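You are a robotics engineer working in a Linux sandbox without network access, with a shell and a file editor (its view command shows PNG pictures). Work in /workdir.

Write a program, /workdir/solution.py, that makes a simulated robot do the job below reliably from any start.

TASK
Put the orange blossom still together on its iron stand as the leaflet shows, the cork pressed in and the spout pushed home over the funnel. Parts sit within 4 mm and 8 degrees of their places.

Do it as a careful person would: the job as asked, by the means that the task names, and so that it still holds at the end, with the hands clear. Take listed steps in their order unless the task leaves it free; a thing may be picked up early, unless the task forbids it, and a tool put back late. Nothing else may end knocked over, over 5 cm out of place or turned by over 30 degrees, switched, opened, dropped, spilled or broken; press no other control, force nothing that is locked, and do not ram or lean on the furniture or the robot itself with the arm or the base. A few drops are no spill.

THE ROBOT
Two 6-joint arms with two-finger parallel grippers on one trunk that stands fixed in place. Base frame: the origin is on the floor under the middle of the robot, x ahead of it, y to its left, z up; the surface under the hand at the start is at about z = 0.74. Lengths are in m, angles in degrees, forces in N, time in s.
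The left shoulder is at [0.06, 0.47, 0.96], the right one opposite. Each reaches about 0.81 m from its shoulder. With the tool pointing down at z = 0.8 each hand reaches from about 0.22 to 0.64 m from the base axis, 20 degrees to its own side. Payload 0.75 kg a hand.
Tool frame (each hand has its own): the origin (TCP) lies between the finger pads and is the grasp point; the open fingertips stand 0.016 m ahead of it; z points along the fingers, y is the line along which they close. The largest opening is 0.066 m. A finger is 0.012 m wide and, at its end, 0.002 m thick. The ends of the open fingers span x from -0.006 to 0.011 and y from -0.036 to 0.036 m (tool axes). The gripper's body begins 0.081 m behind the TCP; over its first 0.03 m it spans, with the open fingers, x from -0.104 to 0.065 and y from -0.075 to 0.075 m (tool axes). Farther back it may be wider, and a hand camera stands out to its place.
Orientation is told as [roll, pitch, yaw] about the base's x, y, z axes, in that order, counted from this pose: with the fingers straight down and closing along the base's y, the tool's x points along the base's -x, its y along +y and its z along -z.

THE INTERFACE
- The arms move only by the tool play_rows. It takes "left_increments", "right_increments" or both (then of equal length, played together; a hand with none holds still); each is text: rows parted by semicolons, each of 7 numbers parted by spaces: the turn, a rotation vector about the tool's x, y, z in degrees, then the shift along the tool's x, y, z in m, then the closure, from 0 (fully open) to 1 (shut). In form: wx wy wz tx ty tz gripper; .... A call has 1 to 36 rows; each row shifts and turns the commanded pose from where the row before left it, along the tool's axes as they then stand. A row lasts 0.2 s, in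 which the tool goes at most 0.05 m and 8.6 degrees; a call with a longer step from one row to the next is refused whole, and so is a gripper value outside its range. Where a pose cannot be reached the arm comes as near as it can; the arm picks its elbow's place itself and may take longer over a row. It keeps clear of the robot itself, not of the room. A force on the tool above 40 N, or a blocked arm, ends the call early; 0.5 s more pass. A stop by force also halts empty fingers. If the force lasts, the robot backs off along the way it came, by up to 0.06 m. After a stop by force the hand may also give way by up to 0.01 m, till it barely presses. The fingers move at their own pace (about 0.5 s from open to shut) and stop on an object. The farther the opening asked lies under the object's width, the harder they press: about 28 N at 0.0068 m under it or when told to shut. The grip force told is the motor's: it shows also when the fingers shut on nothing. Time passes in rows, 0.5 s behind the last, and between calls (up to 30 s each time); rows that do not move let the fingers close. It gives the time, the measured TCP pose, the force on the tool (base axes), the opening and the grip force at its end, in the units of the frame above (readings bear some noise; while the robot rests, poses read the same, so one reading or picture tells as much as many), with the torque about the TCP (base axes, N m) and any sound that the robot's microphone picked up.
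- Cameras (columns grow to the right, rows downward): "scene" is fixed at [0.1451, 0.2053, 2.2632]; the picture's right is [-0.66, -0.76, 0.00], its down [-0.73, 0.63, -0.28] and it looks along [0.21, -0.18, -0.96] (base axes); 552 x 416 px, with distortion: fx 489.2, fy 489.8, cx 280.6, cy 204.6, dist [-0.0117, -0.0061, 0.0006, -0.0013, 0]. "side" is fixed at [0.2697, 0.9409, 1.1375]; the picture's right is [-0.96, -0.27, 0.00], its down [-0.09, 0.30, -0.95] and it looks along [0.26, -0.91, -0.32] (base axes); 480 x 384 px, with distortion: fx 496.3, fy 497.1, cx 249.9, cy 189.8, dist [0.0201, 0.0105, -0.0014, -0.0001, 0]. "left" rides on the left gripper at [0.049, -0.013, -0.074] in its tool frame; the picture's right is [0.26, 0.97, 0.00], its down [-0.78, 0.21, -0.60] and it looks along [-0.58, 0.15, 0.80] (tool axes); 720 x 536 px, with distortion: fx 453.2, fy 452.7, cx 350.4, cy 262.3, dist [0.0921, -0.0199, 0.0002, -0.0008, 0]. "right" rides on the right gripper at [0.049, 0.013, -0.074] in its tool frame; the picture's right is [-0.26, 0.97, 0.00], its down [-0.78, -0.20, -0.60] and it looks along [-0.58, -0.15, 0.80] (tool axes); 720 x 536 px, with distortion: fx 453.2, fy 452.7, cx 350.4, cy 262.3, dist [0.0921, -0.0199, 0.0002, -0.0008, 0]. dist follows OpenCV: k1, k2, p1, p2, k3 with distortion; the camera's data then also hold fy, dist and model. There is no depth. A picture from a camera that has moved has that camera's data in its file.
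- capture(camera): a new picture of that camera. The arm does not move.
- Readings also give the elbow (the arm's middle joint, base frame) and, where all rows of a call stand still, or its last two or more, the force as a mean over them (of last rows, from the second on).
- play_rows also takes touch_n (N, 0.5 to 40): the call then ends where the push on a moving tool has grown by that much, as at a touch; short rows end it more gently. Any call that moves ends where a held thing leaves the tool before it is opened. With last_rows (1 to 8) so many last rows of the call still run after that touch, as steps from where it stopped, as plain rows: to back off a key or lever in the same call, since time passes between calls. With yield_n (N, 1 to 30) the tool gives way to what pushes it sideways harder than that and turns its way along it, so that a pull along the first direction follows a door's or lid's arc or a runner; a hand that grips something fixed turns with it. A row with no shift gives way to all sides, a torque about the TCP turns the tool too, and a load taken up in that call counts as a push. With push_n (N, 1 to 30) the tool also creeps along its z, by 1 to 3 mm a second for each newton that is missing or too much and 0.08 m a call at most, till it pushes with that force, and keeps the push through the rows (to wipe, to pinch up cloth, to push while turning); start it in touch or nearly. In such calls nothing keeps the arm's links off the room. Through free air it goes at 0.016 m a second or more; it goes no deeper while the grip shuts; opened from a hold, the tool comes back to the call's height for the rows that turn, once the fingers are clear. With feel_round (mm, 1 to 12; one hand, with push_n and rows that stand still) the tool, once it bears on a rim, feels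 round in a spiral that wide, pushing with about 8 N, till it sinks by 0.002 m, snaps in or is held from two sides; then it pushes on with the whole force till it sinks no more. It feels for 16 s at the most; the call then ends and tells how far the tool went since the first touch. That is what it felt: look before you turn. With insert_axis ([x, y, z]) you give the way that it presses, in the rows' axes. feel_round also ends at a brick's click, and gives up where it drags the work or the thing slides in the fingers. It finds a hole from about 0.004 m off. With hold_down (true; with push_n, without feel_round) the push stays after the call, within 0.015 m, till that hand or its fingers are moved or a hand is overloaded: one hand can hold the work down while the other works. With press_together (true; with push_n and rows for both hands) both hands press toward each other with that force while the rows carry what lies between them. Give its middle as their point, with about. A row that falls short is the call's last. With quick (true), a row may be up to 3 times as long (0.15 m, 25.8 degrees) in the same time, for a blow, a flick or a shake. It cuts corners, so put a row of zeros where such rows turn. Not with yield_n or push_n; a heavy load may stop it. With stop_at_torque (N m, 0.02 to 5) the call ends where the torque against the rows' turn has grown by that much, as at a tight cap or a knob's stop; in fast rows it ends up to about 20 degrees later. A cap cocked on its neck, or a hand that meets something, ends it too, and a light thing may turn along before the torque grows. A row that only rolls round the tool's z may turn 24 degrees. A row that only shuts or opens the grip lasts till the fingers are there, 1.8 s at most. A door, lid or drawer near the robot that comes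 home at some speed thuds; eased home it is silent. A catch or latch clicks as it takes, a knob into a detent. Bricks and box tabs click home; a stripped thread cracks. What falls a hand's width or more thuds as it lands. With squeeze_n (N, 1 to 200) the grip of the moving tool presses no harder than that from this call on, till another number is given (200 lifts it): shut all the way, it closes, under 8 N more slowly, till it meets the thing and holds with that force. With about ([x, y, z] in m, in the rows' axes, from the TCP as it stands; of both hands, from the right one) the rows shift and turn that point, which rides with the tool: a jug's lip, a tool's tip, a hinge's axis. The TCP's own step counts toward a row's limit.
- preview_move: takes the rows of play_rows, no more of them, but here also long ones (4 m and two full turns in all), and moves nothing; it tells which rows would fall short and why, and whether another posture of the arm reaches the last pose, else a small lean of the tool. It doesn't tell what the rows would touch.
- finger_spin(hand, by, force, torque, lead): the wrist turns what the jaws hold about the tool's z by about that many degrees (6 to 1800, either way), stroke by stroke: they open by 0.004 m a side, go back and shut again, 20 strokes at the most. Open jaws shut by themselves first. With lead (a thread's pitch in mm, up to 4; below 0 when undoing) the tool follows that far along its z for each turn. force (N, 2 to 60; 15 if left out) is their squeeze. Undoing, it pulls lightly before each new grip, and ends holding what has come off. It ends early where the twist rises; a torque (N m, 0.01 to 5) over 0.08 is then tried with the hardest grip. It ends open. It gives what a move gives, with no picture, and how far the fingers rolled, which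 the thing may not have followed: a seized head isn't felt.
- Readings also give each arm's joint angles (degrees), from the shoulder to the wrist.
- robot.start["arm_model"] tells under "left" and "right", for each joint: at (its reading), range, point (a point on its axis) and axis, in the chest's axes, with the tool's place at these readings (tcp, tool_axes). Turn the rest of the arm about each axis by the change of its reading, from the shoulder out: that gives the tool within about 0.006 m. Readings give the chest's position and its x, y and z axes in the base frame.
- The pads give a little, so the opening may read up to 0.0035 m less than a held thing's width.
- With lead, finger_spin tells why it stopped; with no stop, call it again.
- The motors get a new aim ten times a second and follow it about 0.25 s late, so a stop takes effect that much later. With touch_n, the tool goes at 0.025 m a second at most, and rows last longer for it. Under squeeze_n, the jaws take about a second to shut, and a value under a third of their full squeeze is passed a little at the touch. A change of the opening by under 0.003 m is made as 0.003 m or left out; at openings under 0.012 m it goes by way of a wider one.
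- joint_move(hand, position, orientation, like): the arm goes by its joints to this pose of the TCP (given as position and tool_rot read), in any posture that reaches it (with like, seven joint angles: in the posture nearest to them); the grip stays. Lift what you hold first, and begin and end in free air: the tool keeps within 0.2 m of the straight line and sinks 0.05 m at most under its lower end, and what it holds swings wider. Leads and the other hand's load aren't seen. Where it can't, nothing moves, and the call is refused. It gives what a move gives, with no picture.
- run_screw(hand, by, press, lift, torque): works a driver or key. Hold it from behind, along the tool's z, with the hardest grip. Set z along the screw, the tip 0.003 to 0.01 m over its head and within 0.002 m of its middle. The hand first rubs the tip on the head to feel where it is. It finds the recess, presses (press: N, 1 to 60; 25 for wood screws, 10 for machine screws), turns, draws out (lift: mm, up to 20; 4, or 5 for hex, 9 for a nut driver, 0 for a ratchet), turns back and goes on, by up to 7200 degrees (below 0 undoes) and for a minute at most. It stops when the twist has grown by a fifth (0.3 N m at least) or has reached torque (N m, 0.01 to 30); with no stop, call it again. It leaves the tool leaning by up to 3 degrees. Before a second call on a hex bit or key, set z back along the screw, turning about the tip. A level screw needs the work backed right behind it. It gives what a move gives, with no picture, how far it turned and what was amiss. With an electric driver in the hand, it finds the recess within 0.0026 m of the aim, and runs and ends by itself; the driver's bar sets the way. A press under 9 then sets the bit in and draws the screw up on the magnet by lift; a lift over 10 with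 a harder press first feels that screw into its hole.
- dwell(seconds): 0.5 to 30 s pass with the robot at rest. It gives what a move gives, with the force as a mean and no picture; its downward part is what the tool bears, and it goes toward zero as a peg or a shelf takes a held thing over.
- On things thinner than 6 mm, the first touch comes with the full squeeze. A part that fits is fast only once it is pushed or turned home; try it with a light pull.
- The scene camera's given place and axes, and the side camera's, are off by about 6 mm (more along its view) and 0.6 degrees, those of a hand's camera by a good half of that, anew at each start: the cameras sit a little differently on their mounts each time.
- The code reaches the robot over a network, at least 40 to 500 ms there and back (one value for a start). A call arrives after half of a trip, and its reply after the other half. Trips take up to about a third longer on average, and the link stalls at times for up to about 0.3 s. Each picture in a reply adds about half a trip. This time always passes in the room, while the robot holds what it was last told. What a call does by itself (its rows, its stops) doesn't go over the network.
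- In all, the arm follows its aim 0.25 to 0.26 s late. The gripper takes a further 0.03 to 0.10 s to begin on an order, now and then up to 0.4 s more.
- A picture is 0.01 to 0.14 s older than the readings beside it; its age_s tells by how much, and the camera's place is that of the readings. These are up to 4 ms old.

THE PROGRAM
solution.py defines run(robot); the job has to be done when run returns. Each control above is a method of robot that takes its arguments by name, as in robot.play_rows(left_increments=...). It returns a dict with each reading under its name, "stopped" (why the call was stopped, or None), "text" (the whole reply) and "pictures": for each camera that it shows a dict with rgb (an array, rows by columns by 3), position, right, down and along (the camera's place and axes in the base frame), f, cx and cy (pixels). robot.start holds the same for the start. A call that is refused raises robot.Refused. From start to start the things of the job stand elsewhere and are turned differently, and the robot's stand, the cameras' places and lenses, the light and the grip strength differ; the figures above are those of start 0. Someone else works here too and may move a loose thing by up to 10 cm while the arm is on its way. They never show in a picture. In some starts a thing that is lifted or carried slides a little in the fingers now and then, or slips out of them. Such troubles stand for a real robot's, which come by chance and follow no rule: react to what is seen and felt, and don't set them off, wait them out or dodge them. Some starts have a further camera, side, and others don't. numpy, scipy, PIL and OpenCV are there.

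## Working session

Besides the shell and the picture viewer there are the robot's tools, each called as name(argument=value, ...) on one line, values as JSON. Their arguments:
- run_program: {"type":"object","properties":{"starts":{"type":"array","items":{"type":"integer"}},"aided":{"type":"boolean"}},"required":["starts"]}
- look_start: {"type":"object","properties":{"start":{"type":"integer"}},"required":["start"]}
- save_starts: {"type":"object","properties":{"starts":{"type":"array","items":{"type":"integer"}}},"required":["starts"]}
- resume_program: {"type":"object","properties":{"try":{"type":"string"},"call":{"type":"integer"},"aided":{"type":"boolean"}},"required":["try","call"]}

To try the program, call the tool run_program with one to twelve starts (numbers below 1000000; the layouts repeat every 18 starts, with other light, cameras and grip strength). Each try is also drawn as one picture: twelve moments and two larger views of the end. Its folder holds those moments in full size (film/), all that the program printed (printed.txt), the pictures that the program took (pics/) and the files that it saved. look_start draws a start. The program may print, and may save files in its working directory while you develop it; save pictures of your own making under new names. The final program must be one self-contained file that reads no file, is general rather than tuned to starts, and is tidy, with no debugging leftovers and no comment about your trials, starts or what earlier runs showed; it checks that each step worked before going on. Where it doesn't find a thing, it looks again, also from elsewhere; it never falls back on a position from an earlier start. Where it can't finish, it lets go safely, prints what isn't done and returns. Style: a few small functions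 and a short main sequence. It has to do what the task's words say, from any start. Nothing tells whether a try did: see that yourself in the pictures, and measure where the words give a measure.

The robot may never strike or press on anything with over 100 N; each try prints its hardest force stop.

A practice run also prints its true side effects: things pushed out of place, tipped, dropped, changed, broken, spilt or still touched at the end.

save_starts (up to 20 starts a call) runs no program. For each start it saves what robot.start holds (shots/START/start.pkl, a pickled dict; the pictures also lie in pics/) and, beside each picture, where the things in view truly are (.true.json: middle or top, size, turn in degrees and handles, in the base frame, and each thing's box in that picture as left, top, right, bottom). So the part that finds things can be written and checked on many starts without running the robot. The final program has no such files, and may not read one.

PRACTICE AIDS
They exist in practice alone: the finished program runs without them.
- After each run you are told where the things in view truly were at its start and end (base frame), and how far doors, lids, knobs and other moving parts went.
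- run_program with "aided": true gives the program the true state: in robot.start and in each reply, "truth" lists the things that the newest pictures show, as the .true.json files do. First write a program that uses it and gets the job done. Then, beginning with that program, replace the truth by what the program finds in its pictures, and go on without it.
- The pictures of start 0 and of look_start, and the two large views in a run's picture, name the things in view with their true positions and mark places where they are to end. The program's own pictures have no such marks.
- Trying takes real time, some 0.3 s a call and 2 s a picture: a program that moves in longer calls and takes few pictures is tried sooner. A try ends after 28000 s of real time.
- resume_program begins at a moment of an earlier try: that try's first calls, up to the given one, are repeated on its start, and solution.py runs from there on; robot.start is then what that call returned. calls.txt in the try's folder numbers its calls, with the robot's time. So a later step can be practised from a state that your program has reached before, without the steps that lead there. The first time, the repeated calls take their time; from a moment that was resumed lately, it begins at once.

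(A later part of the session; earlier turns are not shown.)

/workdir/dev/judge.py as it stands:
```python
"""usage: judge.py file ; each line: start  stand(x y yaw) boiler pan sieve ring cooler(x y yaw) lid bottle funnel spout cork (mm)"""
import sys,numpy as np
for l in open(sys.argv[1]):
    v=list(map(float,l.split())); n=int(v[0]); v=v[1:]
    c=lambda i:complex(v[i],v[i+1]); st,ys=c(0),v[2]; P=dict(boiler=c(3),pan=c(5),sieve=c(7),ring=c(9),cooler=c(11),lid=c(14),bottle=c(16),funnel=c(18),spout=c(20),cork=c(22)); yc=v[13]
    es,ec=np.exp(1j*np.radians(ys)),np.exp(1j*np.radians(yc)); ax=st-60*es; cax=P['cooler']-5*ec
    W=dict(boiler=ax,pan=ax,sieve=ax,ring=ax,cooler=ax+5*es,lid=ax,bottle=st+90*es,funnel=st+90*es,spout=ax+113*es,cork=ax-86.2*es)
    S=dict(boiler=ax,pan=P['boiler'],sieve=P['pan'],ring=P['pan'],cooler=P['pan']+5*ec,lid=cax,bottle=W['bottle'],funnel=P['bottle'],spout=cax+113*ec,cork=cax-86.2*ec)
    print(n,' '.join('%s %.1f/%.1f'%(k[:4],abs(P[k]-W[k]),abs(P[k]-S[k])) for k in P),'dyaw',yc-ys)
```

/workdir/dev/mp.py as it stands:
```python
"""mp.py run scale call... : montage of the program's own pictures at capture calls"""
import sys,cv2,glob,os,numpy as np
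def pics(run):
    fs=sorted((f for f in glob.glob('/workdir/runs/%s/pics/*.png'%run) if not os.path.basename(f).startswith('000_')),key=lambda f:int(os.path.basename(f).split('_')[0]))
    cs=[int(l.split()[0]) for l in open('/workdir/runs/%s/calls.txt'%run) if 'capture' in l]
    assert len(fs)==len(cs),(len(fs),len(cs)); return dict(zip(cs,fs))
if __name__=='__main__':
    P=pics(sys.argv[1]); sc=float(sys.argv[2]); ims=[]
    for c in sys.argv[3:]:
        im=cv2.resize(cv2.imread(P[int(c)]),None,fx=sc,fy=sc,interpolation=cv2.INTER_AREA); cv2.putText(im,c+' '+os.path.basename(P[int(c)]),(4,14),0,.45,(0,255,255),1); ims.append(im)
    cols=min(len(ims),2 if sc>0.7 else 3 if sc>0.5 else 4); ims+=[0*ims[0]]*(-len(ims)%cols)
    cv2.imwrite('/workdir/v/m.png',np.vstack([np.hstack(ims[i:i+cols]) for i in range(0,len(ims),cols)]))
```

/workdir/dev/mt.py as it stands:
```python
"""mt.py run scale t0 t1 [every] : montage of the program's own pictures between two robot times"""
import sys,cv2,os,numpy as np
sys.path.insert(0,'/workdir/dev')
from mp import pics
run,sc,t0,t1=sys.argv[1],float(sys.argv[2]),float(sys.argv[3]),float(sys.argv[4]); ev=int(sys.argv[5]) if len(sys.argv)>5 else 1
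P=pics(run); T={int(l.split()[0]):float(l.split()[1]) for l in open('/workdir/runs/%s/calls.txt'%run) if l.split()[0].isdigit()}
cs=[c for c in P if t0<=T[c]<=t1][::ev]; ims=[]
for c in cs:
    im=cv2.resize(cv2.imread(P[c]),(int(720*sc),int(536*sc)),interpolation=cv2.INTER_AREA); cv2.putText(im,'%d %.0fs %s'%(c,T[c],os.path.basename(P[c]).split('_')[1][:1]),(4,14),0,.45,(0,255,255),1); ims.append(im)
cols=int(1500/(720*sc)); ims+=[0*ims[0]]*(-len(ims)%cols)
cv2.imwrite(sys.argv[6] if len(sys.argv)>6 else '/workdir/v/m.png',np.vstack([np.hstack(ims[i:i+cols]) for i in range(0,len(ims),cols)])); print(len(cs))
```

run_program(starts=[212,213,214,215,216,217,218,219,220,221,222,223])

```text
start 212: the program ran to its end; ended at 1679 s after 804 calls; force stops 0; side effects: none; picture: runs/035_start212/film.png
truly, at the start (base frame, m): iron stand middle [0.621, -0.122, 0.748], turned -64.0 degrees; copper boiler middle [0.417, 0.349, 0.79], turned -71.0 degrees; blossom pan middle [0.693, 0.372, 0.776], turned 104.0 degrees; sieve disc middle [0.439, 0.16, 0.755], turned 88.0 degrees; cork ring middle [0.597, 0.166, 0.745], turned 87.0 degrees; copper cooler middle [0.608, -0.438, 0.792], turned -86.0 degrees; copper lid middle [0.42, -0.534, 0.765], turned 38.0 degrees; blossom water bottle middle [0.472, -0.349, 0.792], turned -110.0 degrees; tin funnel middle [0.461, -0.107, 0.767], turned -81.0 degrees; spout pipe middle [0.381, -0.078, 0.748], turned -110.0 degrees; cork stopper middle [0.45, 0.053, 0.753], turned -16.0 degrees; stopper block middle [0.385, -0.25, 0.749], turned -90.0 degrees; funnel block middle [0.461, -0.107, 0.751], turned -81.0 degrees
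truly, at the end (base frame, m): iron stand middle [0.491, 0.068, 0.748], turned 75.0 degrees; copper boiler middle [0.477, 0.01, 0.795], turned 8.0 degrees; blossom pan middle [0.477, 0.009, 0.869], turned 40.0 degrees; sieve disc middle [0.475, 0.008, 0.864], turned -69.0 degrees; cork ring middle [0.477, 0.01, 0.907], turned 142.0 degrees; copper cooler middle [0.479, 0.014, 0.947], turned 75.0 degrees; copper lid middle [0.477, 0.009, 1.018], turned -29.0 degrees; blossom water bottle middle [0.514, 0.154, 0.797], turned -118.0 degrees; tin funnel middle [0.515, 0.154, 0.854], turned -165.0 degrees; spout pipe middle [0.507, 0.118, 0.916], turned 75.0 degrees; cork stopper middle [0.455, -0.073, 0.978], turned -110.0 degrees; stopper block middle [0.385, -0.25, 0.749], turned -90.0 degrees

start 213: the program ran to its end; ended at 1103 s after 443 calls; force stops 0; side effects: none; picture: runs/035_start213/film.png
truly, at the start (base frame, m): iron stand middle [0.566, -0.059, 0.748], turned 93.0 degrees; copper boiler middle [0.425, 0.372, 0.79], turned -153.0 degrees; blossom pan middle [0.637, 0.349, 0.776], turned -100.0 degrees; sieve disc middle [0.339, 0.141, 0.755], turned 166.0 degrees; cork ring middle [0.562, 0.172, 0.745], turned -91.0 degrees; copper cooler middle [0.674, -0.412, 0.792], turned -3.0 degrees; copper lid middle [0.436, -0.466, 0.765], turned -50.0 degrees; blossom water bottle middle [0.341, -0.318, 0.792], turned -79.0 degrees; tin funnel middle [0.49, -0.281, 0.763], turned 72.0 degrees; spout pipe middle [0.346, -0.006, 0.748], turned -73.0 degrees; cork stopper middle [0.278, -0.218, 0.753], turned -100.0 degrees; stopper block middle [0.335, -0.2, 0.749], turned -90.0 degrees; funnel block middle [0.345, -0.115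, 0.751], turned -90.0 degrees
truly, at the end (base frame, m): iron stand middle [0.494, 0.03, 0.748], turned 85.0 degrees; copper boiler middle [0.49, -0.028, 0.795], turned -84.0 degrees; blossom pan middle [0.49, -0.028, 0.869], turned -133.0 degrees; sieve disc middle [0.49, -0.028, 0.864], turned 21.0 degrees; cork ring middle [0.491, -0.028, 0.907], turned -89.0 degrees; copper cooler middle [0.491, -0.024, 0.947], turned 84.0 degrees; copper lid middle [0.436, -0.466, 0.765], turned -50.0 degrees; blossom water bottle middle [0.365, -0.015, 0.792], turned -83.0 degrees; tin funnel middle [0.396, 0.048, 0.763], turned 57.0 degrees; spout pipe middle [0.31, -0.003, 0.748], turned -121.0 degrees; cork stopper middle [0.278, -0.218, 0.753], turned -100.0 degrees; stopper block middle [0.335, -0.2, 0.749], turned -90.0 degrees
Trying again: the cork isn't where it was.
Trying again: the cork isn't where it was.
Trying again: the cork isn't where it was.
Trying again: the cork isn't where it was.
Trying again: the cork isn't where it was.
Trying again: the cork isn't where it was.
Trying again: the cork isn't where it was.
Trying again: the cork isn't where it was.
Trying again: the cork isn't where it was.
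Trying again: the cork isn't where it was.
Giving up: the cork isn't where it was. Not done: seating the cork, pressing the cork in, seating the lid, seating the bottle, seating the funnel, seating the spout, the last check.

start 214: the program ran to its end; ended at 1649 s after 736 calls; force stops 0; side effects: none; picture: runs/035_start214/film.png
truly, at the start (base frame, m): iron stand middle [0.537, -0.093, 0.748], turned -12.0 degrees; copper boiler middle [0.401, 0.286, 0.79], turned -92.0 degrees; blossom pan middle [0.623, 0.33, 0.776], turned -34.0 degrees; sieve disc middle [0.375, 0.113, 0.755], turned 83.0 degrees; cork ring middle [0.586, 0.126, 0.745], turned -90.0 degrees; copper cooler middle [0.607, -0.505, 0.792], turned -74.0 degrees; copper lid middle [0.395, -0.515, 0.765], turned -17.0 degrees; blossom water bottle middle [0.514, -0.311, 0.792], turned -87.0 degrees; tin funnel middle [0.44, -0.248, 0.763], turned 86.0 degrees; spout pipe middle [0.324, -0.092, 0.748], turned -58.0 degrees; cork stopper middle [0.362, -0.382, 0.753], turned 158.0 degrees; funnel block middle [0.345, -0.215, 0.751], turned -90.0 degrees; stopper block middle [0.335, -0.3, 0.749], turned -90.0 degrees
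truly, at the end (base frame, m): iron stand middle [0.509, 0.029, 0.748], turned 65.0 degrees; copper boiler middle [0.483, -0.026, 0.795], turned -27.0 degrees; blossom pan middle [0.483, -0.026, 0.869], turned -44.0 degrees; sieve disc middle [0.483, -0.025, 0.864], turned 157.0 degrees; cork ring middle [0.483, -0.026, 0.907], turned -95.0 degrees; copper cooler middle [0.485, -0.023, 0.947], turned 63.0 degrees; copper lid middle [0.482, -0.028, 1.018], turned -100.0 degrees; blossom water bottle middle [0.547, 0.111, 0.797], turned -136.0 degrees; tin funnel middle [0.547, 0.111, 0.854], turned 48.0 degrees; spout pipe middle [0.534, 0.075, 0.916], turned 63.0 degrees; cork stopper middle [0.444, -0.104, 0.978], turned 175.0 degrees; stopper block middle [0.335, -0.3, 0.749], turned -90.0 degrees; funnel block middle [0.345, -0.215, 0.751], turned -90.0 degrees

start 215: the program ran to its end; ended at 1766 s after 780 calls; force stops 0; side effects: none; picture: runs/035_start215/film.png
truly, at the start (base frame, m): iron stand middle [0.504, -0.019, 0.748], turned -93.0 degrees; copper boiler middle [0.44, 0.438, 0.79], turned 18.0 degrees; blossom pan middle [0.686, 0.383, 0.776], turned 161.0 degrees; sieve disc middle [0.323, 0.169, 0.755], turned 120.0 degrees; cork ring middle [0.489, 0.241, 0.745], turned 178.0 degrees; copper cooler middle [0.623, -0.396, 0.792], turned 169.0 degrees; copper lid middle [0.407, -0.457, 0.765], turned -75.0 degrees; blossom water bottle middle [0.498, -0.262, 0.792], turned 95.0 degrees; tin funnel middle [0.654, -0.138, 0.763], turned -144.0 degrees; spout pipe middle [0.329, -0.027, 0.748], turned -82.0 degrees; cork stopper middle [0.344, -0.318, 0.753], turned 179.0 degrees; funnel block middle [0.345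, -0.115, 0.751], turned -90.0 degrees; stopper block middle [0.335, -0.2, 0.749], turned -90.0 degrees
truly, at the end (base frame, m): iron stand middle [0.497, 0.026, 0.748], turned 70.0 degrees; copper boiler middle [0.477, -0.03, 0.795], turned -154.0 degrees; blossom pan middle [0.478, -0.03, 0.869], turned 133.0 degrees; sieve disc middle [0.477, -0.029, 0.864], turned -43.0 degrees; cork ring middle [0.478, -0.03, 0.907], turned -109.0 degrees; copper cooler middle [0.479, -0.028, 0.947], turned 70.0 degrees; copper lid middle [0.477, -0.031, 1.018], turned -118.0 degrees; blossom water bottle middle [0.528, 0.111, 0.797], turned 69.0 degrees; tin funnel middle [0.529, 0.11, 0.854], turned -96.0 degrees; spout pipe middle [0.517, 0.075, 0.916], turned 69.0 degrees; cork stopper middle [0.448, -0.112, 0.978], turned 58.0 degrees; stopper block middle [0.335, -0.2, 0.749], turned -90.0 degrees
Trying again: the stand isn't where it was.

start 216: the program ran to its end; ended at 1662 s after 705 calls; force stops 0; side effects: none; picture: runs/035_start216/film.png
truly, at the start (base frame, m): iron stand middle [0.606, -0.096, 0.748], turned -112.0 degrees; copper boiler middle [0.44, 0.423, 0.79], turned -140.0 degrees; blossom pan middle [0.648, 0.439, 0.776], turned 84.0 degrees; sieve disc middle [0.421, 0.169, 0.755], turned -87.0 degrees; cork ring middle [0.598, 0.165, 0.745], turned -86.0 degrees; copper cooler middle [0.663, -0.433, 0.792], turned -52.0 degrees; copper lid middle [0.447, -0.598, 0.765], turned -80.0 degrees; blossom water bottle middle [0.437, -0.405, 0.792], turned -40.0 degrees; tin funnel middle [0.433, 0.028, 0.763], turned -2.0 degrees; spout pipe middle [0.424, -0.06, 0.748], turned -104.0 degrees; cork stopper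 middle [0.483, -0.261, 0.753], turned 39.0 degrees; funnel block middle [0.395, -0.165, 0.751], turned -90.0 degrees; stopper block middle [0.385, -0.25, 0.749], turned -90.0 degrees
truly, at the end (base frame, m): iron stand middle [0.495, 0.028, 0.748], turned 75.0 degrees; copper boiler middle [0.479, -0.031, 0.795], turned 50.0 degrees; blossom pan middle [0.479, -0.031, 0.869], turned 71.0 degrees; sieve disc middle [0.479, -0.031, 0.864], turned 122.0 degrees; cork ring middle [0.48, -0.032, 0.907], turned -44.0 degrees; copper cooler middle [0.482, -0.027, 0.947], turned 76.0 degrees; copper lid middle [0.48, -0.031, 1.018], turned -135.0 degrees; blossom water bottle middle [0.517, 0.115, 0.797], turned -148.0 degrees; tin funnel middle [0.517, 0.115, 0.854], turned -24.0 degrees; spout pipe middle [0.508, 0.078, 0.916], turned 76.0 degrees; cork stopper middle [0.46, -0.115, 0.978], turned 155.0 degrees; stopper block middle [0.385, -0.25, 0.749], turned -90.0 degrees
Trying again: the arm stopped (stopped in row 1 (left hand): the held thing left the tool; the commanded pose is now the measured one).

start 217: the program ran to its end; ended at 1809 s after 770 calls; force stops 0; side effects: none; picture: runs/035_start217/film.png
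truly, at the start (base frame, m): iron stand middle [0.626, -0.074, 0.748], turned -92.0 degrees; copper boiler middle [0.403, 0.346, 0.79], turned 84.0 degrees; blossom pan middle [0.613, 0.393, 0.776], turned -7.0 degrees; sieve disc middle [0.43, 0.079, 0.755], turned -174.0 degrees; cork ring middle [0.596, 0.162, 0.745], turned -97.0 degrees; copper cooler middle [0.789, -0.435, 0.792], turned 14.0 degrees; copper lid middle [0.496, -0.557, 0.765], turned -56.0 degrees; blossom water bottle middle [0.474, -0.261, 0.792], turned 117.0 degrees; tin funnel middle [0.464, -0.386, 0.763], turned -139.0 degrees; spout pipe middle [0.487, -0.07, 0.748], turned -112.0 degrees; cork stopper middle [0.589, -0.257, 0.753], turned 144.0 degrees; funnel block middle [0.395, -0.165, 0.751], turned -90.0 degrees; stopper block middle [0.385, -0.25, 0.749], turned -90.0 degrees
truly, at the end (base frame, m): iron stand middle [0.492, 0.028, 0.748], turned 77.0 degrees; copper boiler middle [0.48, -0.033, 0.795], turned -96.0 degrees; blossom pan middle [0.48, -0.032, 0.869], turned -33.0 degrees; sieve disc middle [0.48, -0.033, 0.864], turned 165.0 degrees; cork ring middle [0.481, -0.031, 0.907], turned -92.0 degrees; copper cooler middle [0.482, -0.028, 0.947], turned 76.0 degrees; copper lid middle [0.481, -0.031, 1.018], turned -113.0 degrees; blossom water bottle middle [0.512, 0.116, 0.797], turned 49.0 degrees; tin funnel middle [0.513, 0.116, 0.854], turned 164.0 degrees; spout pipe middle [0.508, 0.078, 0.916], turned 76.0 degrees; cork stopper middle [0.46, -0.115, 0.978], turned 13.0 degrees; stopper block middle [0.385, -0.25, 0.749], turned -90.0 degrees
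Trying again: the bottle isn't where it was.

start 218: the program ran to its end; ended at 1758 s after 681 calls; force stops 0; side effects: none; picture: runs/035_start218/film.png
truly, at the start (base frame, m): iron stand middle [0.585, -0.186, 0.748], turned 76.0 degrees; copper boiler middle [0.397, 0.315, 0.79], turned -114.0 degrees; blossom pan middle [0.68, 0.372, 0.776], turned -134.0 degrees; sieve disc middle [0.398, 0.103, 0.755], turned -71.0 degrees; cork ring middle [0.619, 0.078, 0.745], turned -68.0 degrees; copper cooler middle [0.652, -0.56, 0.792], turned 166.0 degrees; copper lid middle [0.359, -0.43, 0.765], turned -123.0 degrees; blossom water bottle middle [0.619, -0.386, 0.792], turned 101.0 degrees; tin funnel middle [0.443, -0.247, 0.763], turned -14.0 degrees; spout pipe middle [0.413, -0.048, 0.748], turned -120.0 degrees; cork stopper middle [0.385, -0.168, 0.753], turned -41.0 degrees; stopper block middle [0.335, -0.3, 0.749], turned -90.0 degrees; funnel block middle [0.345, -0.215, 0.751], turned -90.0 degrees
truly, at the end (base frame, m): iron stand middle [0.498, 0.029, 0.748], turned 67.0 degrees; copper boiler middle [0.476, -0.026, 0.795], turned -51.0 degrees; blossom pan middle [0.477, -0.025, 0.869], turned -158.0 degrees; sieve disc middle [0.477, -0.027, 0.864], turned 8.0 degrees; cork ring middle [0.477, -0.025, 0.907], turned 54.0 degrees; copper cooler middle [0.479, -0.021, 0.947], turned 67.0 degrees; copper lid middle [0.477, -0.026, 1.018], turned 155.0 degrees; blossom water bottle middle [0.532, 0.113, 0.797], turned 100.0 degrees; tin funnel middle [0.532, 0.113, 0.854], turned -77.0 degrees; spout pipe middle [0.521, 0.079, 0.916], turned 67.0 degrees; cork stopper middle [0.444, -0.104, 0.978], turned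 -180.0 degrees; stopper block middle [0.335, -0.3, 0.749], turned -90.0 degrees; funnel block middle [0.345, -0.215, 0.751], turned -90.0 degrees

start 219: the program ran to its end; ended at 1802 s after 724 calls; force stops 0; side effects: none; picture: runs/035_start219/film.png
truly, at the start (base frame, m): iron stand middle [0.604, -0.084, 0.748], turned 166.0 degrees; copper boiler middle [0.425, 0.365, 0.79], turned 65.0 degrees; blossom pan middle [0.646, 0.415, 0.776], turned -11.0 degrees; sieve disc middle [0.4, 0.158, 0.755], turned 38.0 degrees; cork ring middle [0.654, 0.207, 0.745], turned 1.0 degrees; copper cooler middle [0.769, -0.412, 0.792], turned -13.0 degrees; copper lid middle [0.534, -0.505, 0.765], turned -149.0 degrees; blossom water bottle middle [0.372, -0.349, 0.792], turned -74.0 degrees; tin funnel middle [0.585, -0.287, 0.763], turned -25.0 degrees; spout pipe middle [0.394, -0.064, 0.748], turned -95.0 degrees; cork stopper middle [0.524, -0.372, 0.753], turned -9.0 degrees; stopper block middle [0.385, -0.25, 0.749], turned -90.0 degrees; funnel block middle [0.395, -0.165, 0.751], turned -90.0 degrees
truly, at the end (base frame, m): iron stand middle [0.495, 0.03, 0.748], turned 77.0 degrees; copper boiler middle [0.481, -0.029, 0.795], turned 134.0 degrees; blossom pan middle [0.481, -0.029, 0.869], turned 61.0 degrees; sieve disc middle [0.481, -0.029, 0.864], turned 22.0 degrees; cork ring middle [0.481, -0.029, 0.907], turned -15.0 degrees; copper cooler middle [0.483, -0.025, 0.947], turned 77.0 degrees; copper lid middle [0.481, -0.029, 1.018], turned 126.0 degrees; blossom water bottle middle [0.515, 0.119, 0.797], turned -130.0 degrees; tin funnel middle [0.515, 0.118, 0.854], turned 41.0 degrees; spout pipe middle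 [0.509, 0.081, 0.916], turned 77.0 degrees; cork stopper middle [0.462, -0.113, 0.978], turned 129.0 degrees; stopper block middle [0.385, -0.25, 0.749], turned -90.0 degrees
Trying again: the pan doesn't show over its seat.
Trying again: a pose is out of the left arm's reach.
Trying again: the arm stopped (stopped in row 6 (left hand): the held thing left the tool; the commanded pose is now the measured one).

start 220: the program ran to its end; ended at 1572 s after 744 calls; force stops 0; side effects: none; picture: runs/035_start220/film.png
truly, at the start (base frame, m): iron stand middle [0.593, -0.072, 0.748], turned 33.0 degrees; copper boiler middle [0.488, 0.358, 0.79], turned -159.0 degrees; blossom pan middle [0.724, 0.336, 0.776], turned 94.0 degrees; sieve disc middle [0.368, 0.13, 0.755], turned -1.0 degrees; cork ring middle [0.56, 0.155, 0.745], turned -78.0 degrees; copper cooler middle [0.642, -0.359, 0.792], turned -98.0 degrees; copper lid middle [0.432, -0.537, 0.765], turned 136.0 degrees; blossom water bottle middle [0.5, -0.359, 0.792], turned -139.0 degrees; tin funnel middle [0.493, -0.256, 0.763], turned 115.0 degrees; spout pipe middle [0.408, -0.045, 0.748], turned -86.0 degrees; cork stopper middle [0.436, -0.382, 0.753], turned 44.0 degrees; stopper block middle [0.385, -0.25, 0.749], turned -90.0 degrees; funnel block middle [0.395, -0.165, 0.751], turned -90.0 degrees
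truly, at the end (base frame, m): iron stand middle [0.486, 0.022, 0.748], turned 71.0 degrees; copper boiler middle [0.467, -0.034, 0.795], turned -87.0 degrees; blossom pan middle [0.467, -0.034, 0.869], turned 38.0 degrees; sieve disc middle [0.468, -0.033, 0.864], turned 139.0 degrees; cork ring middle [0.467, -0.033, 0.907], turned -67.0 degrees; copper cooler middle [0.469, -0.03, 0.947], turned 71.0 degrees; copper lid middle [0.467, -0.034, 1.018], turned 68.0 degrees; blossom water bottle middle [0.514, 0.108, 0.797], turned 147.0 degrees; tin funnel middle [0.514, 0.108, 0.854], turned -65.0 degrees; spout pipe middle [0.504, 0.073, 0.916], turned 71.0 degrees; cork stopper middle [0.441, -0.115, 0.978], turned 171.0 degrees; stopper block middle [0.385, -0.25, 0.749], turned -90.0 degrees
Trying again: the ring isn't where it was.

start 221: the program ran to its end; ended at 1746 s after 698 calls; force stops 0; side effects: none; picture: runs/035_start221/film.png
truly, at the start (base frame, m): iron stand middle [0.513, -0.057, 0.748], turned -56.0 degrees; copper boiler middle [0.449, 0.47, 0.79], turned -102.0 degrees; blossom pan middle [0.66, 0.447, 0.776], turned -170.0 degrees; sieve disc middle [0.374, 0.286, 0.755], turned -114.0 degrees; cork ring middle [0.573, 0.218, 0.745], turned -84.0 degrees; copper cooler middle [0.631, -0.309, 0.792], turned -4.0 degrees; copper lid middle [0.369, -0.422, 0.765], turned 74.0 degrees; blossom water bottle middle [0.418, -0.25, 0.792], turned -10.0 degrees; tin funnel middle [0.298, -0.058, 0.756], turned -57.0 degrees; spout pipe middle [0.306, 0.094, 0.748], turned -94.0 degrees; cork stopper middle [0.293, -0.32, 0.753], turned -123.0 degrees; stopper block middle [0.335, -0.15, 0.749], turned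 -90.0 degrees; funnel block middle [0.345, -0.065, 0.751], turned -90.0 degrees
truly, at the end (base frame, m): iron stand middle [0.511, 0.018, 0.748], turned 68.0 degrees; copper boiler middle [0.489, -0.038, 0.795], turned 83.0 degrees; blossom pan middle [0.489, -0.039, 0.869], turned 177.0 degrees; sieve disc middle [0.488, -0.04, 0.864], turned 103.0 degrees; cork ring middle [0.489, -0.039, 0.907], turned -21.0 degrees; copper cooler middle [0.491, -0.036, 0.947], turned 67.0 degrees; copper lid middle [0.489, -0.039, 1.018], turned 13.0 degrees; blossom water bottle middle [0.545, 0.101, 0.797], turned 4.0 degrees; tin funnel middle [0.544, 0.101, 0.854], turned 66.0 degrees; spout pipe middle [0.533, 0.065, 0.916], turned 67.0 degrees; cork stopper middle [0.456, -0.119, 0.978], turned 105.0 degrees
Trying again: the funnel can't be found.

start 222: the program ran to its end; ended at 1692 s after 662 calls; force stops 0; side effects: none; picture: runs/035_start222/film.png
truly, at the start (base frame, m): iron stand middle [0.589, -0.024, 0.748], turned 40.0 degrees; copper boiler middle [0.455, 0.467, 0.79], turned -5.0 degrees; blossom pan middle [0.725, 0.537, 0.776], turned -16.0 degrees; sieve disc middle [0.414, 0.211, 0.755], turned 88.0 degrees; cork ring middle [0.605, 0.258, 0.745], turned -92.0 degrees; copper cooler middle [0.623, -0.3, 0.792], turned 89.0 degrees; copper lid middle [0.438, -0.413, 0.765], turned -86.0 degrees; blossom water bottle middle [0.472, -0.233, 0.792], turned 160.0 degrees; tin funnel middle [0.367, -0.233, 0.763], turned 95.0 degrees; spout pipe middle [0.399, 0.077, 0.748], turned -98.0 degrees; cork stopper middle [0.339, -0.007, 0.753], turned -170.0 degrees; stopper block middle [0.385, -0.15, 0.749], turned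 -90.0 degrees; funnel block middle [0.395, -0.065, 0.751], turned -90.0 degrees
truly, at the end (base frame, m): iron stand middle [0.5, 0.023, 0.748], turned 77.0 degrees; copper boiler middle [0.487, -0.037, 0.795], turned 61.0 degrees; blossom pan middle [0.488, -0.036, 0.869], turned -78.0 degrees; sieve disc middle [0.488, -0.036, 0.864], turned -68.0 degrees; cork ring middle [0.489, -0.036, 0.907], turned -67.0 degrees; copper cooler middle [0.49, -0.031, 0.947], turned 76.0 degrees; copper lid middle [0.488, -0.036, 1.018], turned -169.0 degrees; blossom water bottle middle [0.52, 0.111, 0.797], turned 119.0 degrees; tin funnel middle [0.521, 0.11, 0.854], turned -60.0 degrees; spout pipe middle [0.515, 0.074, 0.916], turned 76.0 degrees; cork stopper middle [0.469, -0.119, 0.978], turned 140.0 degrees

start 223: the program ran to its end; ended at 1500 s after 681 calls; force stops 0; side effects: none; picture: runs/035_start223/film.png
truly, at the start (base frame, m): iron stand middle [0.536, 0.021, 0.748], turned 53.0 degrees; copper boiler middle [0.464, 0.525, 0.79], turned -90.0 degrees; blossom pan middle [0.705, 0.501, 0.776], turned 172.0 degrees; sieve disc middle [0.394, 0.369, 0.755], turned 84.0 degrees; cork ring middle [0.619, 0.297, 0.745], turned -88.0 degrees; copper cooler middle [0.715, -0.26, 0.792], turned 173.0 degrees; copper lid middle [0.43, -0.452, 0.765], turned 147.0 degrees; blossom water bottle middle [0.471, -0.274, 0.792], turned 11.0 degrees; tin funnel middle [0.512, -0.19, 0.763], turned 161.0 degrees; spout pipe middle [0.327, 0.124, 0.748], turned -71.0 degrees; cork stopper middle [0.42, -0.168, 0.753], turned 37.0 degrees; stopper block middle [0.335, -0.1, 0.749], turned -90.0 degrees; funnel block middle [0.345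, -0.015, 0.751], turned -90.0 degrees
truly, at the end (base frame, m): iron stand middle [0.499, 0.027, 0.748], turned 74.0 degrees; copper boiler middle [0.481, -0.031, 0.795], turned -24.0 degrees; blossom pan middle [0.482, -0.031, 0.869], turned 120.0 degrees; sieve disc middle [0.481, -0.03, 0.864], turned -78.0 degrees; cork ring middle [0.483, -0.032, 0.907], turned -80.0 degrees; copper cooler middle [0.485, -0.027, 0.947], turned 74.0 degrees; copper lid middle [0.483, -0.031, 1.018], turned 106.0 degrees; blossom water bottle middle [0.524, 0.113, 0.797], turned -67.0 degrees; tin funnel middle [0.524, 0.113, 0.854], turned 79.0 degrees; spout pipe middle [0.515, 0.077, 0.916], turned 74.0 degrees; cork stopper middle [0.46, -0.114, 0.978], turned 175.0 degrees
```

```bash
cd /workdir; cat > /tmp/b35.txt <<'E'
212 491 68 75 477 10 477 9 475 8 477 10 479 14 75 477 9 514 154 515 154 507 118 455 -73
214 509 29 65 483 -26 483 -26 483 -25 483 -26 485 -23 63 482 -28 547 111 547 111 534 75 444 -104
215 497 26 70 477 -30 478 -30 477 -29 478 -30 479 -28 70 477 -31 528 111 529 110 517 75 448 -112
216 495 28 75 479 -31 479 -31 479 -31 480 -32 482 -27 76 480 -31 517 115 517 115 508 78 460 -115
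217 492 28 77 480 -33 480 -32 480 -33 481 -31 482 -28 76 481 -31 512 116 513 116 508 78 460 -115
218 498 29 67 476 -26 477 -25 477 -27 477 -25 479 -21 67 477 -26 532 113 532 113 521 79 444 -104
219 495 30 77 481 -29 481 -29 481 -29 481 -29 483 -25 77 481 -29 515 119 515 118 509 81 462 -113
220 486 22 71 467 -34 467 -34 468 -33 467 -33 469 -30 71 467 -34 514 108 514 108 504 73 441 -115
221 511 18 68 489 -38 489 -39 488 -40 489 -39 491 -36 67 489 -39 545 101 544 101 533 65 456 -119
222 500 23 77 487 -37 488 -36 488 -36 489 -36 490 -31 76 488 -36 520 111 521 110 515 74 469 -119
223 499 27 74 481 -31 482 -31 481 -30 483 -32 485 -27 74 483 -31 524 113 524 113 515 77 460 -114
E
python3 dev/judge.py /tmp/b35.txt; python3 dev/mt.py 035_start213 0.29 800 1110 1; tail -70 runs/035_start213/calls.txt | tr '\n' ';'
```

```text
212 boil 1.5/1.5 pan 1.9/1.0 siev 2.1/2.2 ring 1.5/1.0 cool 2.4/0.7 lid 1.9/0.7 bott 1.0/1.0 funn 1.2/1.0 spou 2.6/0.3 cork 1.9/1.2 dyaw 0.0
214 boil 0.9/0.9 pan 0.9/0.0 siev 0.7/1.0 ring 0.9/0.0 cool 2.3/1.5 lid 3.1/0.9 bott 0.4/0.4 funn 0.4/0.0 spou 3.3/1.8 cork 3.3/0.5 dyaw -2.0
215 boil 0.6/0.6 pan 1.6/1.0 siev 1.5/1.4 ring 1.6/0.0 cool 2.5/2.8 lid 0.8/1.7 bott 0.5/0.5 funn 1.3/1.4 spou 2.0/1.8 cork 1.2/1.7 dyaw 0.0
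216 boil 1.1/1.1 pan 1.1/0.0 siev 1.1/0.0 ring 2.1/1.4 cool 2.2/2.0 lid 1.2/1.2 bott 1.3/1.3 funn 1.3/0.0 spou 1.4/0.2 cork 3.4/0.5 dyaw 1.0
217 boil 2.9/2.9 pan 2.1/1.0 siev 2.9/1.0 ring 2.6/1.4 cool 3.4/1.2 lid 2.6/1.9 bott 0.4/0.4 funn 0.8/1.0 spou 4.4/1.2 cork 1.0/1.5 dyaw -1.0
218 boil 1.5/1.5 pan 2.7/1.4 siev 2.6/2.0 ring 2.7/0.0 cool 2.6/0.6 lid 2.5/0.4 bott 1.6/1.6 funn 1.6/0.0 spou 2.6/0.6 cork 3.5/1.1 dyaw 0.0
219 boil 0.7/0.7 pan 0.7/0.0 siev 0.7/0.0 ring 0.7/0.0 cool 1.5/1.2 lid 0.7/1.2 bott 1.3/1.3 funn 0.4/1.0 spou 2.2/1.9 cork 0.6/1.0 dyaw 0.0
220 boil 0.9/0.9 pan 0.9/0.0 siev 2.3/1.4 ring 1.8/1.0 cool 0.9/0.8 lid 0.9/0.8 bott 1.6/1.6 funn 1.6/0.0 spou 1.2/0.9 cork 2.9/2.1 dyaw 0.0
221 boil 0.6/0.6 pan 1.4/1.0 siev 2.4/1.4 ring 1.4/0.0 cool 3.1/1.6 lid 1.4/1.6 bott 0.5/0.5 funn 0.8/1.0 spou 3.0/1.6 cork 1.5/1.1 dyaw -1.0
222 boil 1.6/1.6 pan 1.6/1.4 siev 1.6/0.0 ring 2.6/1.0 cool 2.4/0.8 lid 1.6/0.8 bott 0.4/0.4 funn 1.0/1.4 spou 3.1/1.1 cork 1.9/1.2 dyaw -1.0
223 boil 1.5/1.5 pan 0.6/1.0 siev 1.6/1.4 ring 1.4/1.4 cool 1.6/1.8 lid 0.6/1.0 bott 0.5/0.5 funn 0.5/0.0 spou 1.7/0.3 cork 1.4/0.7 dyaw 0.0
51
374 917.9 s play_rows;375 923.7 s play_rows;376 923.9 s capture;377 929.6 s play_rows;378 929.8 s capture;379 930.6 s capture;380 935.8 s play_rows;381 935.9 s capture;382 938.8 s play_rows;383 940.3 s play_rows;384 943.6 s play_rows;385 949.2 s play_rows;386 949.4 s capture;387 954.3 s play_rows;388 954.4 s capture;389 960.6 s play_rows;390 960.7 s capture;391 963.8 s play_rows;392 965.3 s play_rows;393 968.6 s play_rows;394 974.2 s play_rows;395 974.4 s capture;396 979.8 s play_rows;397 980.0 s capture;398 987.5 s play_rows;399 987.7 s capture;400 990.6 s play_rows;401 992.2 s play_rows;402 995.3 s play_rows;403 1000.5 s play_rows;404 1000.7 s capture;405 1005.8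 s play_rows;406 1006.0 s capture;407 1006.9 s capture;408 1012.2 s play_rows;409 1012.3 s capture;410 1015.2 s play_rows;411 1016.9 s play_rows;412 1020.0 s play_rows;413 1025.8 s play_rows;414 1025.9 s capture;415 1031.9 s play_rows;416 1032.1 s capture;417 1033.0 s capture;418 1038.6 s play_rows;419 1038.8 s capture;420 1041.6 s play_rows;421 1043.3 s play_rows;422 1046.3 s play_rows;423 1051.6 s play_rows;424 1051.7 s capture;425 1056.7 s play_rows;426 1056.9 s capture;427 1057.6 s capture;428 1063.6 s play_rows;429 1063.8 s capture;430 1066.8 s play_rows;431 1068.5 s play_rows;432 1071.5 s play_rows;433 1077.1 s play_rows;434 1077.3 s capture;435 1082.3 s play_rows;436 1082.5 s capture;437 1083.6 s capture;438 1089.1 s play_rows;439 1089.3 s capture;440 1092.2 s play_rows;441 1093.9 s play_rows;442 1097.3 s play_rows;443 1103.2 s play_rows;
```

View /workdir/v/m.png

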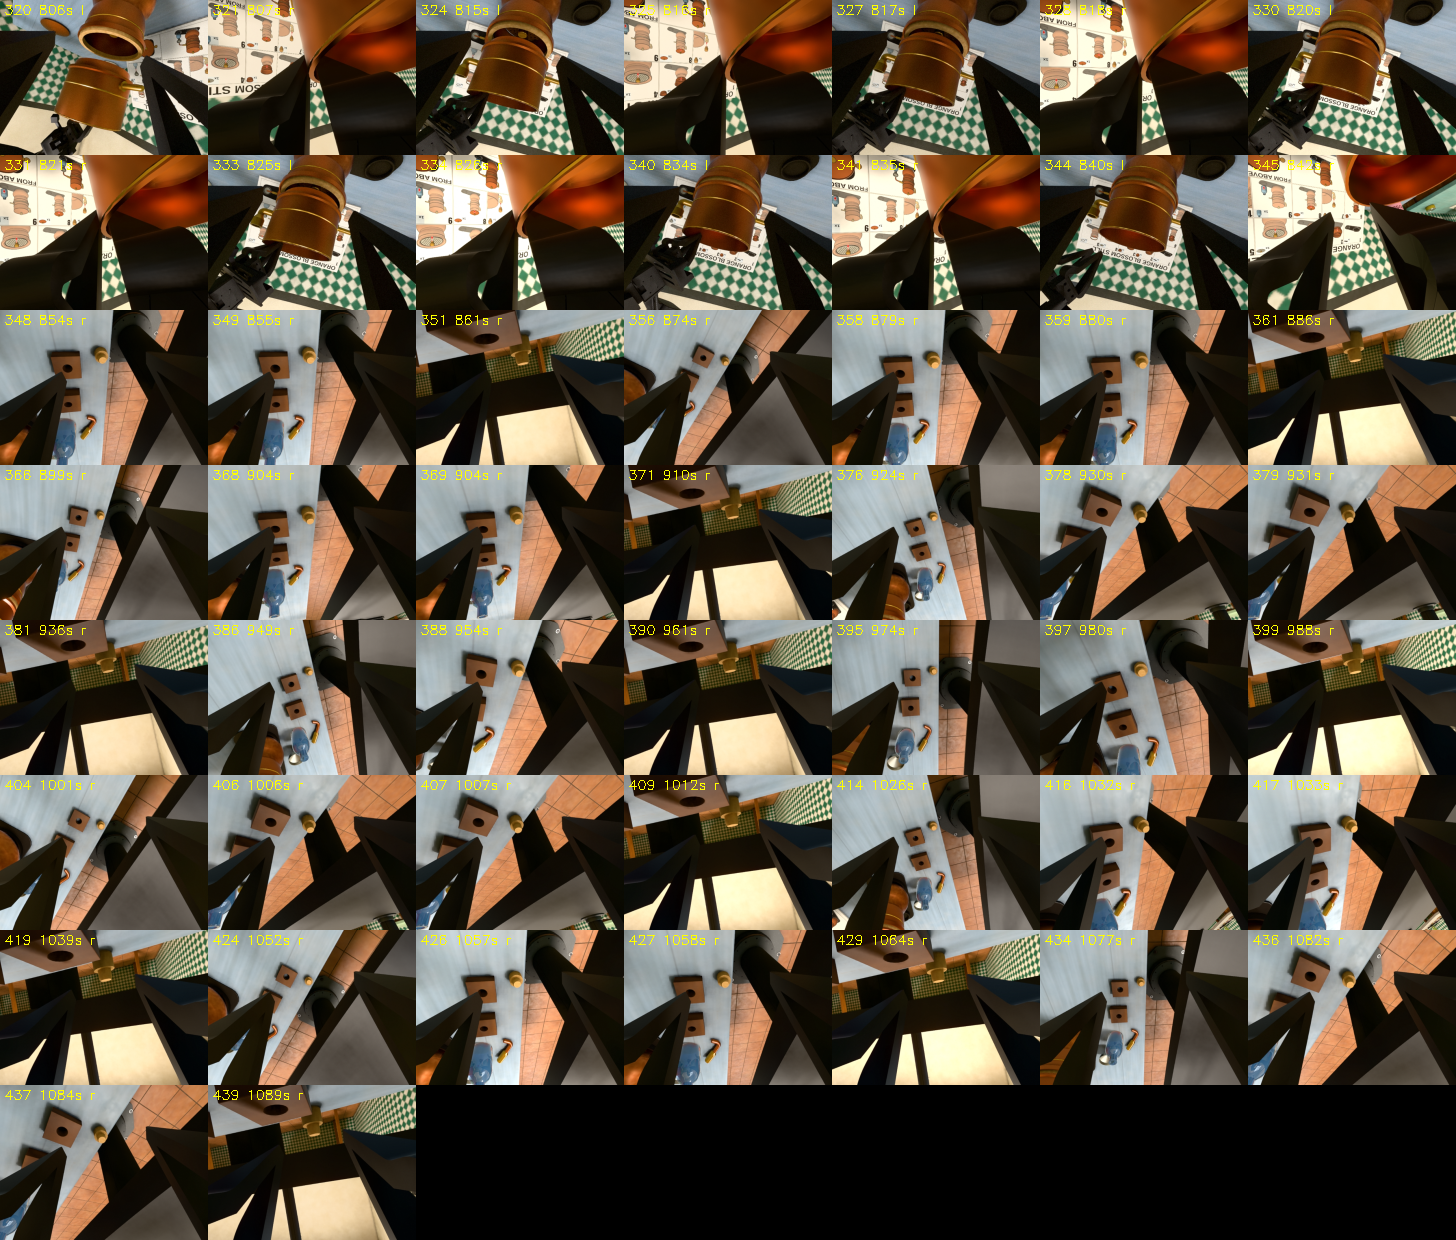

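```bash
cd /workdir; cat src/g_bench.py
```

```text
# ---------------------------------------------------------------- the robot at its table

FAR = 0.70                                             # the leaflet and the wall stand beyond this x
TRUNK = 0.19, 0.89                                     # the robot's own body fills the room behind this x, under this z
LEVERS = np.radians([0.6, 0.6, 0.45, 0.3, 0.3, 0.3])   # about how far a degree of each joint carries the hand


class Room:
    """What an arm has to keep clear of: trunk, table, the wall at its right, the parts and perhaps the other arm."""

    def __init__(self, bench, skip=(), arm=None):
        self.skins = [part.skin() for part in bench.parts.values() if part not in skip]
        self.tree = cKDTree(np.vstack(self.skins))
        self.floor, self.wall = TABLE + (0 if bench.surveyed else 0.12), bench.top[0, 1] - 0.13
        self.arm = arm and arm.claim()

    def around(self, places, radii):
        """The free distance round each ball."""
        free = np.minimum(self.tree.query(places, distance_upper_bound=0.1)[0], places[..., 2] - self.floor)
        free = np.minimum(free, np.minimum((places[..., ::2] - TRUNK).max(-1), places[..., 1] - self.wall))
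        if self.arm is not None:
            gaps = cdist(places.reshape(-1, 3), self.arm[:, :3]) - self.arm[:, 3]
            free = np.minimum(free, gaps.min(1).reshape(free.shape))
        return free - radii


def load_of(part, grip):
    """Points on a part, in the frame of the tool that holds it."""
    return apply(inv(grip), thinned(part.shape.skin, 0.02))


def length(corners):
    return abs(np.diff(corners, axis=0) * LEVERS).max(1).sum()


def strung(corners, pace, pause=0):
    """Postures along the corners, pace metres apart, pausing at each."""
    legs = [np.linspace(a, b, 2 + int(length([a, b]) / pace))[1:] for a, b in zip(corners, corners[1:])]
    return np.vstack([np.vstack([leg, *[leg[-1]] * pause]) for leg in legs])


class Route:
    """An arm's way to another posture: straight in its joints, or raised and drawn in at either end or both."""

    def __init__(self, room, arm, end):
        self.room, self.arm, self.start, self.end = room, arm, arm.joints.angles, end
        self.gap, self.load = max(arm.gap, arm.opening), arm.held and load_of(arm.held, arm.grip)
        places, radii, _ = arm.balls(np.array([self.start, end]), self.gap, self.load)
        self.least = min(0.012, room.around(places, radii).min() - 0.003)
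        self.far = max(FAR, (places[..., 0] + radii).max())

    def raised(self, angles):
        """This posture, and others in which the hand is higher and nearer to the shoulder."""
        side, tool = self.arm.side, links(self.arm.side, angles)[6]
        inward = unit((shoulder(side) - tool[:3, 3]) * (1, 1, 0))
        shifts = np.c_[*grid((0, 0.04, 0.08, 0.13, 0.19, 0.26), (0, 0.07, 0.15))][1:] @ (UP, inward)
        return [angles, *np.clip(joints_for(side, shifted(tool, shifts)), LOWEST, HIGHEST)]

    def cost(self, *ends):
        """The length of a straight piece, and more where it is tight or strains the shoulder."""
        arm, path = self.arm, strung(ends, 0.015)
        places, radii, _ = arm.balls(path, self.gap, self.load)
        free = self.room.around(places, radii).min(1)
        if free.min() < self.least - 0.006:
            return np.inf
        beyond = np.maximum((places[..., 0] + radii).max(1) - self.far, 0)
        cost = length(ends) + 4 * (np.maximum(0.04 - free, 0) + beyond).sum() + 200 * max(self.least - free.min(), 0)
        if arm.held:
            middles = (links(arm.side, path)[:, 6] @ inv(arm.grip))[:, :3, 3]
            cost += 0.1 * np.maximum(0.8 - arm.reserve(path, WEIGHTS.get(arm.held.name, 0), middles), 0).sum()
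        return cost

    def corners(self):
        """The postures at which the cheapest way bends, with its start and end."""
        start, end = self.start, self.end
        firsts = [(0 if first is start else self.cost(start, first), first) for first in self.raised(start)]
        lasts = [(0 if last is end else self.cost(last, end), last) for last in self.raised(end)]
        ways = [(up + down, first, last) for up, first in firsts for down, last in lasts]
        cheapest, corners = np.inf, None
        for ends, first, last in sorted(ways, key=lambda way: way[0] + length(way[1:])):
            if ends + length([first, last]) >= cheapest:
                break
            if (cost := ends + self.cost(first, last)) < cheapest:
                cheapest, corners = cost, np.array([start, first, last, end])
        if corners is None:
            raise Trouble(f"the {self.arm.name} arm has no free way")
        return corners[[True, (corners[1] != corners[0]).any(), True, (corners[3] != corners[2]).any()]]


class Bench:
    """The robot, and all that it knows of its arms and the things before it."""

    def __init__(self, robot):
        self.robot, self.doubt, self.surveyed, self.snapped, self.troubles = robot, Doubt(), False, False, 0
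        self.top, self.berth = free_top(robot.start["pictures"]["scene"]), None   # the berth is the stand's chosen pose
        self.arms = [Arm(self.doubt, name, side, robot.start) for name, side in (("left", 1), ("right", -1))]
        self.parts = {name: Part(self.doubt, name) for name in KINDS}

    def other(self, arm):
        return self.arms[arm is self.arms[0]]

    def whim(self, count):
        """Chance numbers to add to costs, so that a step that went wrong is tried in another way."""
        return min(self.troubles, 3) * CHANCE.random(count)

    def play(self, paths):
        """Runs the arms along paths of joint angles, one row for each."""
        commands = in_short_steps([arm.aim for arm in paths], [arm.commands(path) for arm, path in paths.items()])
        for first in range(0, len(commands[0]), 36):
            aims = {arm: arm.aim for arm in paths}
            rows = {arm.name + "_increments": arm.rows(poses[first:first + 36]) for arm, poses in zip(paths, commands)}
            try:
                reply = self.robot.play_rows(**rows)
            except self.robot.Refused as why:
                for arm in paths:
                    arm.aim = aims[arm]
                raise Trouble(f"a move was refused ({why})") from why
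            self.snapped |= "snap" in str(reply.get("heard"))
            for arm in self.arms:
                arm.read(reply)
            cut_short = reply["stopped"] or next((key for key in reply if "out of reach" in key), None)
            if cut_short:
                for arm in paths:
                    self.regain(arm)
                raise Trouble(f"the arm stopped ({cut_short})")

    def regain(self, arm):
        """Tells an arm outright to rest where it is, since a stop leaves its command unknown."""
        arm.sag = arm.free_sag
        angles = arm.joints.read + arm.sag
        arm.aim = links(arm.side, angles)[6]
        turned = Rotation.from_matrix(arm.aim[:3, :3] @ DOWNWARD).as_euler("xyz", degrees=True)
        try:
            arm.read(self.robot.joint_move(hand=arm.name, position=arm.aim[:3, 3].tolist(), orientation=turned.tolist(),
                                           like=np.insert(angles, 2, 0).tolist()))
        except self.robot.Refused:
            arm.aim = links(arm.side, arm.joints.read)[6]

    def follow(self, paths):
        """Runs the arms along paths and learns how far their joints sag under what they bear."""
        before = {arm: arm.joints.read for arm in paths}
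        self.play(paths)
        for arm in paths:
            arm.learn(arm.joints.read - before[arm])

    def move(self, tools, pace=0.004, within=0.001, tries=1):
        """Takes arms straight to their poses, by pace metres a row; further tries make up for what is missing."""
        for _ in range(tries):
            count = int(max(arm.distance(tool) for arm, tool in tools.items()) / pace) + 1
            self.follow({arm: arm.line(tool, count) for arm, tool in tools.items()})
            if all(arm.distance(tool) < within for arm, tool in tools.items()):
                return

    def relax(self, arm):
        """Stops an arm from pressing on anything: it is commanded as it last was in free air."""
        arm.sag = arm.free_sag
        self.play({arm: [arm.joints.angles] * 3})

    def grip(self, arm, opening):
        arm.opening = min(opening, WIDEST)
        self.play({arm: [arm.joints.angles] * 4})

    def travel(self, arm, tool):
        """Goes to a pose by the shortest way that keeps well clear of everything."""
        corners = Route(Room(self, [arm.held], self.other(arm)), arm, arm.solve(tool)).corners()
        self.follow({arm: strung(corners, 0.025 if arm.held else 0.035, pause=2)})
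        arm.free_sag = arm.sag

    def park(self, arm):
        home = pose((0.32, 0.47 * arm.side, 1.1)) @ pointing(0, 10)
        if norm(change(arm.tool.at, home)[:3]) > 0.04:
            self.travel(arm, home)

    def viewpoint(self, arm, point, reach, steepness, shun=(), seek=()):
        """A tool pose that shows a point from about that far and steeply, along a sought and no shunned bearing."""
        bearing, slope, far, spin = grid(range(-135, 136, 15), range(10, 81, 10),
                                         reach * np.array([.8, 1, 1.25, 1.6, 2]), range(-90, 91, 30))
        sight = arm.lens.local @ frame((0, -0.2, 1))
        sight = frame(sight[:3, 2], p=sight[:3, 3])
        eyes = pose(point) @ pointing(bearing, 90 - slope, spin) @ mm(0, 0, -1000 * far)
        angles = arm.solve(eyes @ inv(sight))
        cost = abs(slope - steepness) / 25 + 2.5 * abs(np.log(far / reach)) + abs(spin) / 120
        cost += abs((angles - arm.joints.angles) * LEVERS).max(1) / 2 + np.maximum(15 - arm.leeway(angles), 0) / 15
        cost += sum(np.maximum(60 - abs(wrap(bearing - b)), 0) / 25 for b in shun) + 0.6 * self.whim(len(cost))
        cost += sum(abs(wrap(bearing - b)) / 15 for b in seek)
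        chosen = [i for i in np.argsort(cost) if arm.leeway(angles[i]) > 2][:400]
        room = Room(self, [], self.other(arm))
        places, radii, _ = arm.balls(angles[chosen], WIDEST)
        free = (room.around(places, radii).min(1) > 0.035) & ((places[..., 0] + radii).max(1) < FAR)
        lines = point + unit(eyes[chosen, :3, 3] - point)[:, None] * np.linspace(0.11, 0.8 * reach, 8)[:, None]
        cost = cost[chosen] + np.maximum(0.04 - room.around(lines, 0).min(1), 0) / 0.015
        if not free.any():
            raise Trouble(f"the {arm.name} camera has no free view")
        best = np.array(chosen)[free][cost[free].argmin()]
        return eyes[best] @ inv(sight), bearing[best]

    def watch(self, arm, point, reach, steepness, shun=(), seek=()):
        """Takes the camera to look at a point; gives the bearing along which it looks."""
        tool, bearing = self.viewpoint(arm, point, reach, steepness, shun, seek)
        arm.opening = WIDEST
        self.travel(arm, tool)
        return bearing

    def scenery(self, arm):
        """All that may show in the arm's camera."""
        parts = [part for part in self.parts.values() if not part.lost]
        bulk = Balls(np.vstack([self.other(arm).bulk(), arm.knuckles()]))
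        return [*parts, *self.arms[0].fingers, *self.arms[1].fingers, bulk]

    def look(self, arm, least=FAIR):
        """Fits the known things in a new picture, the plainest first, and looks for lost ones; gives the parts seen."""
        view = View(self.robot.capture(camera=arm.name)["pictures"][arm.name], arm.lens)
        scenery = self.scenery(arm)
        for thing in (*self.parts.values(), self.arms[0].pad, self.arms[1].pad):
            thing.loosen(spread(0.1, (0.05, 0.05, 0)))
        shown = {thing: Edges(view, thing, scenery, 7) for thing in scenery[:-1] if thing not in arm.fingers}
        scores = {thing: track(view, thing, scenery, FAIR if isinstance(thing, Part) else SURE)
                  for thing in sorted(shown, key=lambda t: -shown[t].weights.sum())
                  if shown[thing].length > (70 if shown[thing].share > 0.12 else 250)}
        bearing = [part.parent for part in self.parts.values()]
        for thing, score in scores.items():
            if thing.parent is None and thing not in bearing and score < FAIR and shown[thing].share > 0.5:
                thing.lost = True
        lost = [part for part in self.parts.values() if part.lost]
        for _, group in itertools.groupby(sorted(lost, key=rank), rank):
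            Search(view, self.scenery(arm), self.top).find(group)
        self.hook(arm, view, scores, shown, lost)
        return [part for part in self.parts.values() if not part.lost and (part in lost or scores.get(part, 0) > least)]

    def hook(self, *a): pass

    def calibrate(self, arm):
        """Finds how the camera sits on the hand from the open fingers in its picture, trying it at several depths."""
        view = View(self.robot.capture(camera=arm.name)["pictures"][arm.name], arm.lens)
        jaws = [Prism(*(apply(jaw.local, end) for end in jaw.shape.prisms[0][:2]), HAND) for jaw in arm.fingers]
        hand = Thing(self.doubt, arm.tool, shape=Shape(*jaws))
        before, found = self.doubt.save(), []
        for depth in range(-12, 13, 3):
            self.doubt.restore(before)
            arm.lens.local = arm.lens.local @ mm(0, 0, depth)
            found += fits(view, hand, [])
        self.doubt.restore(max(found, key=lambda fit: fit[0])[1])
```

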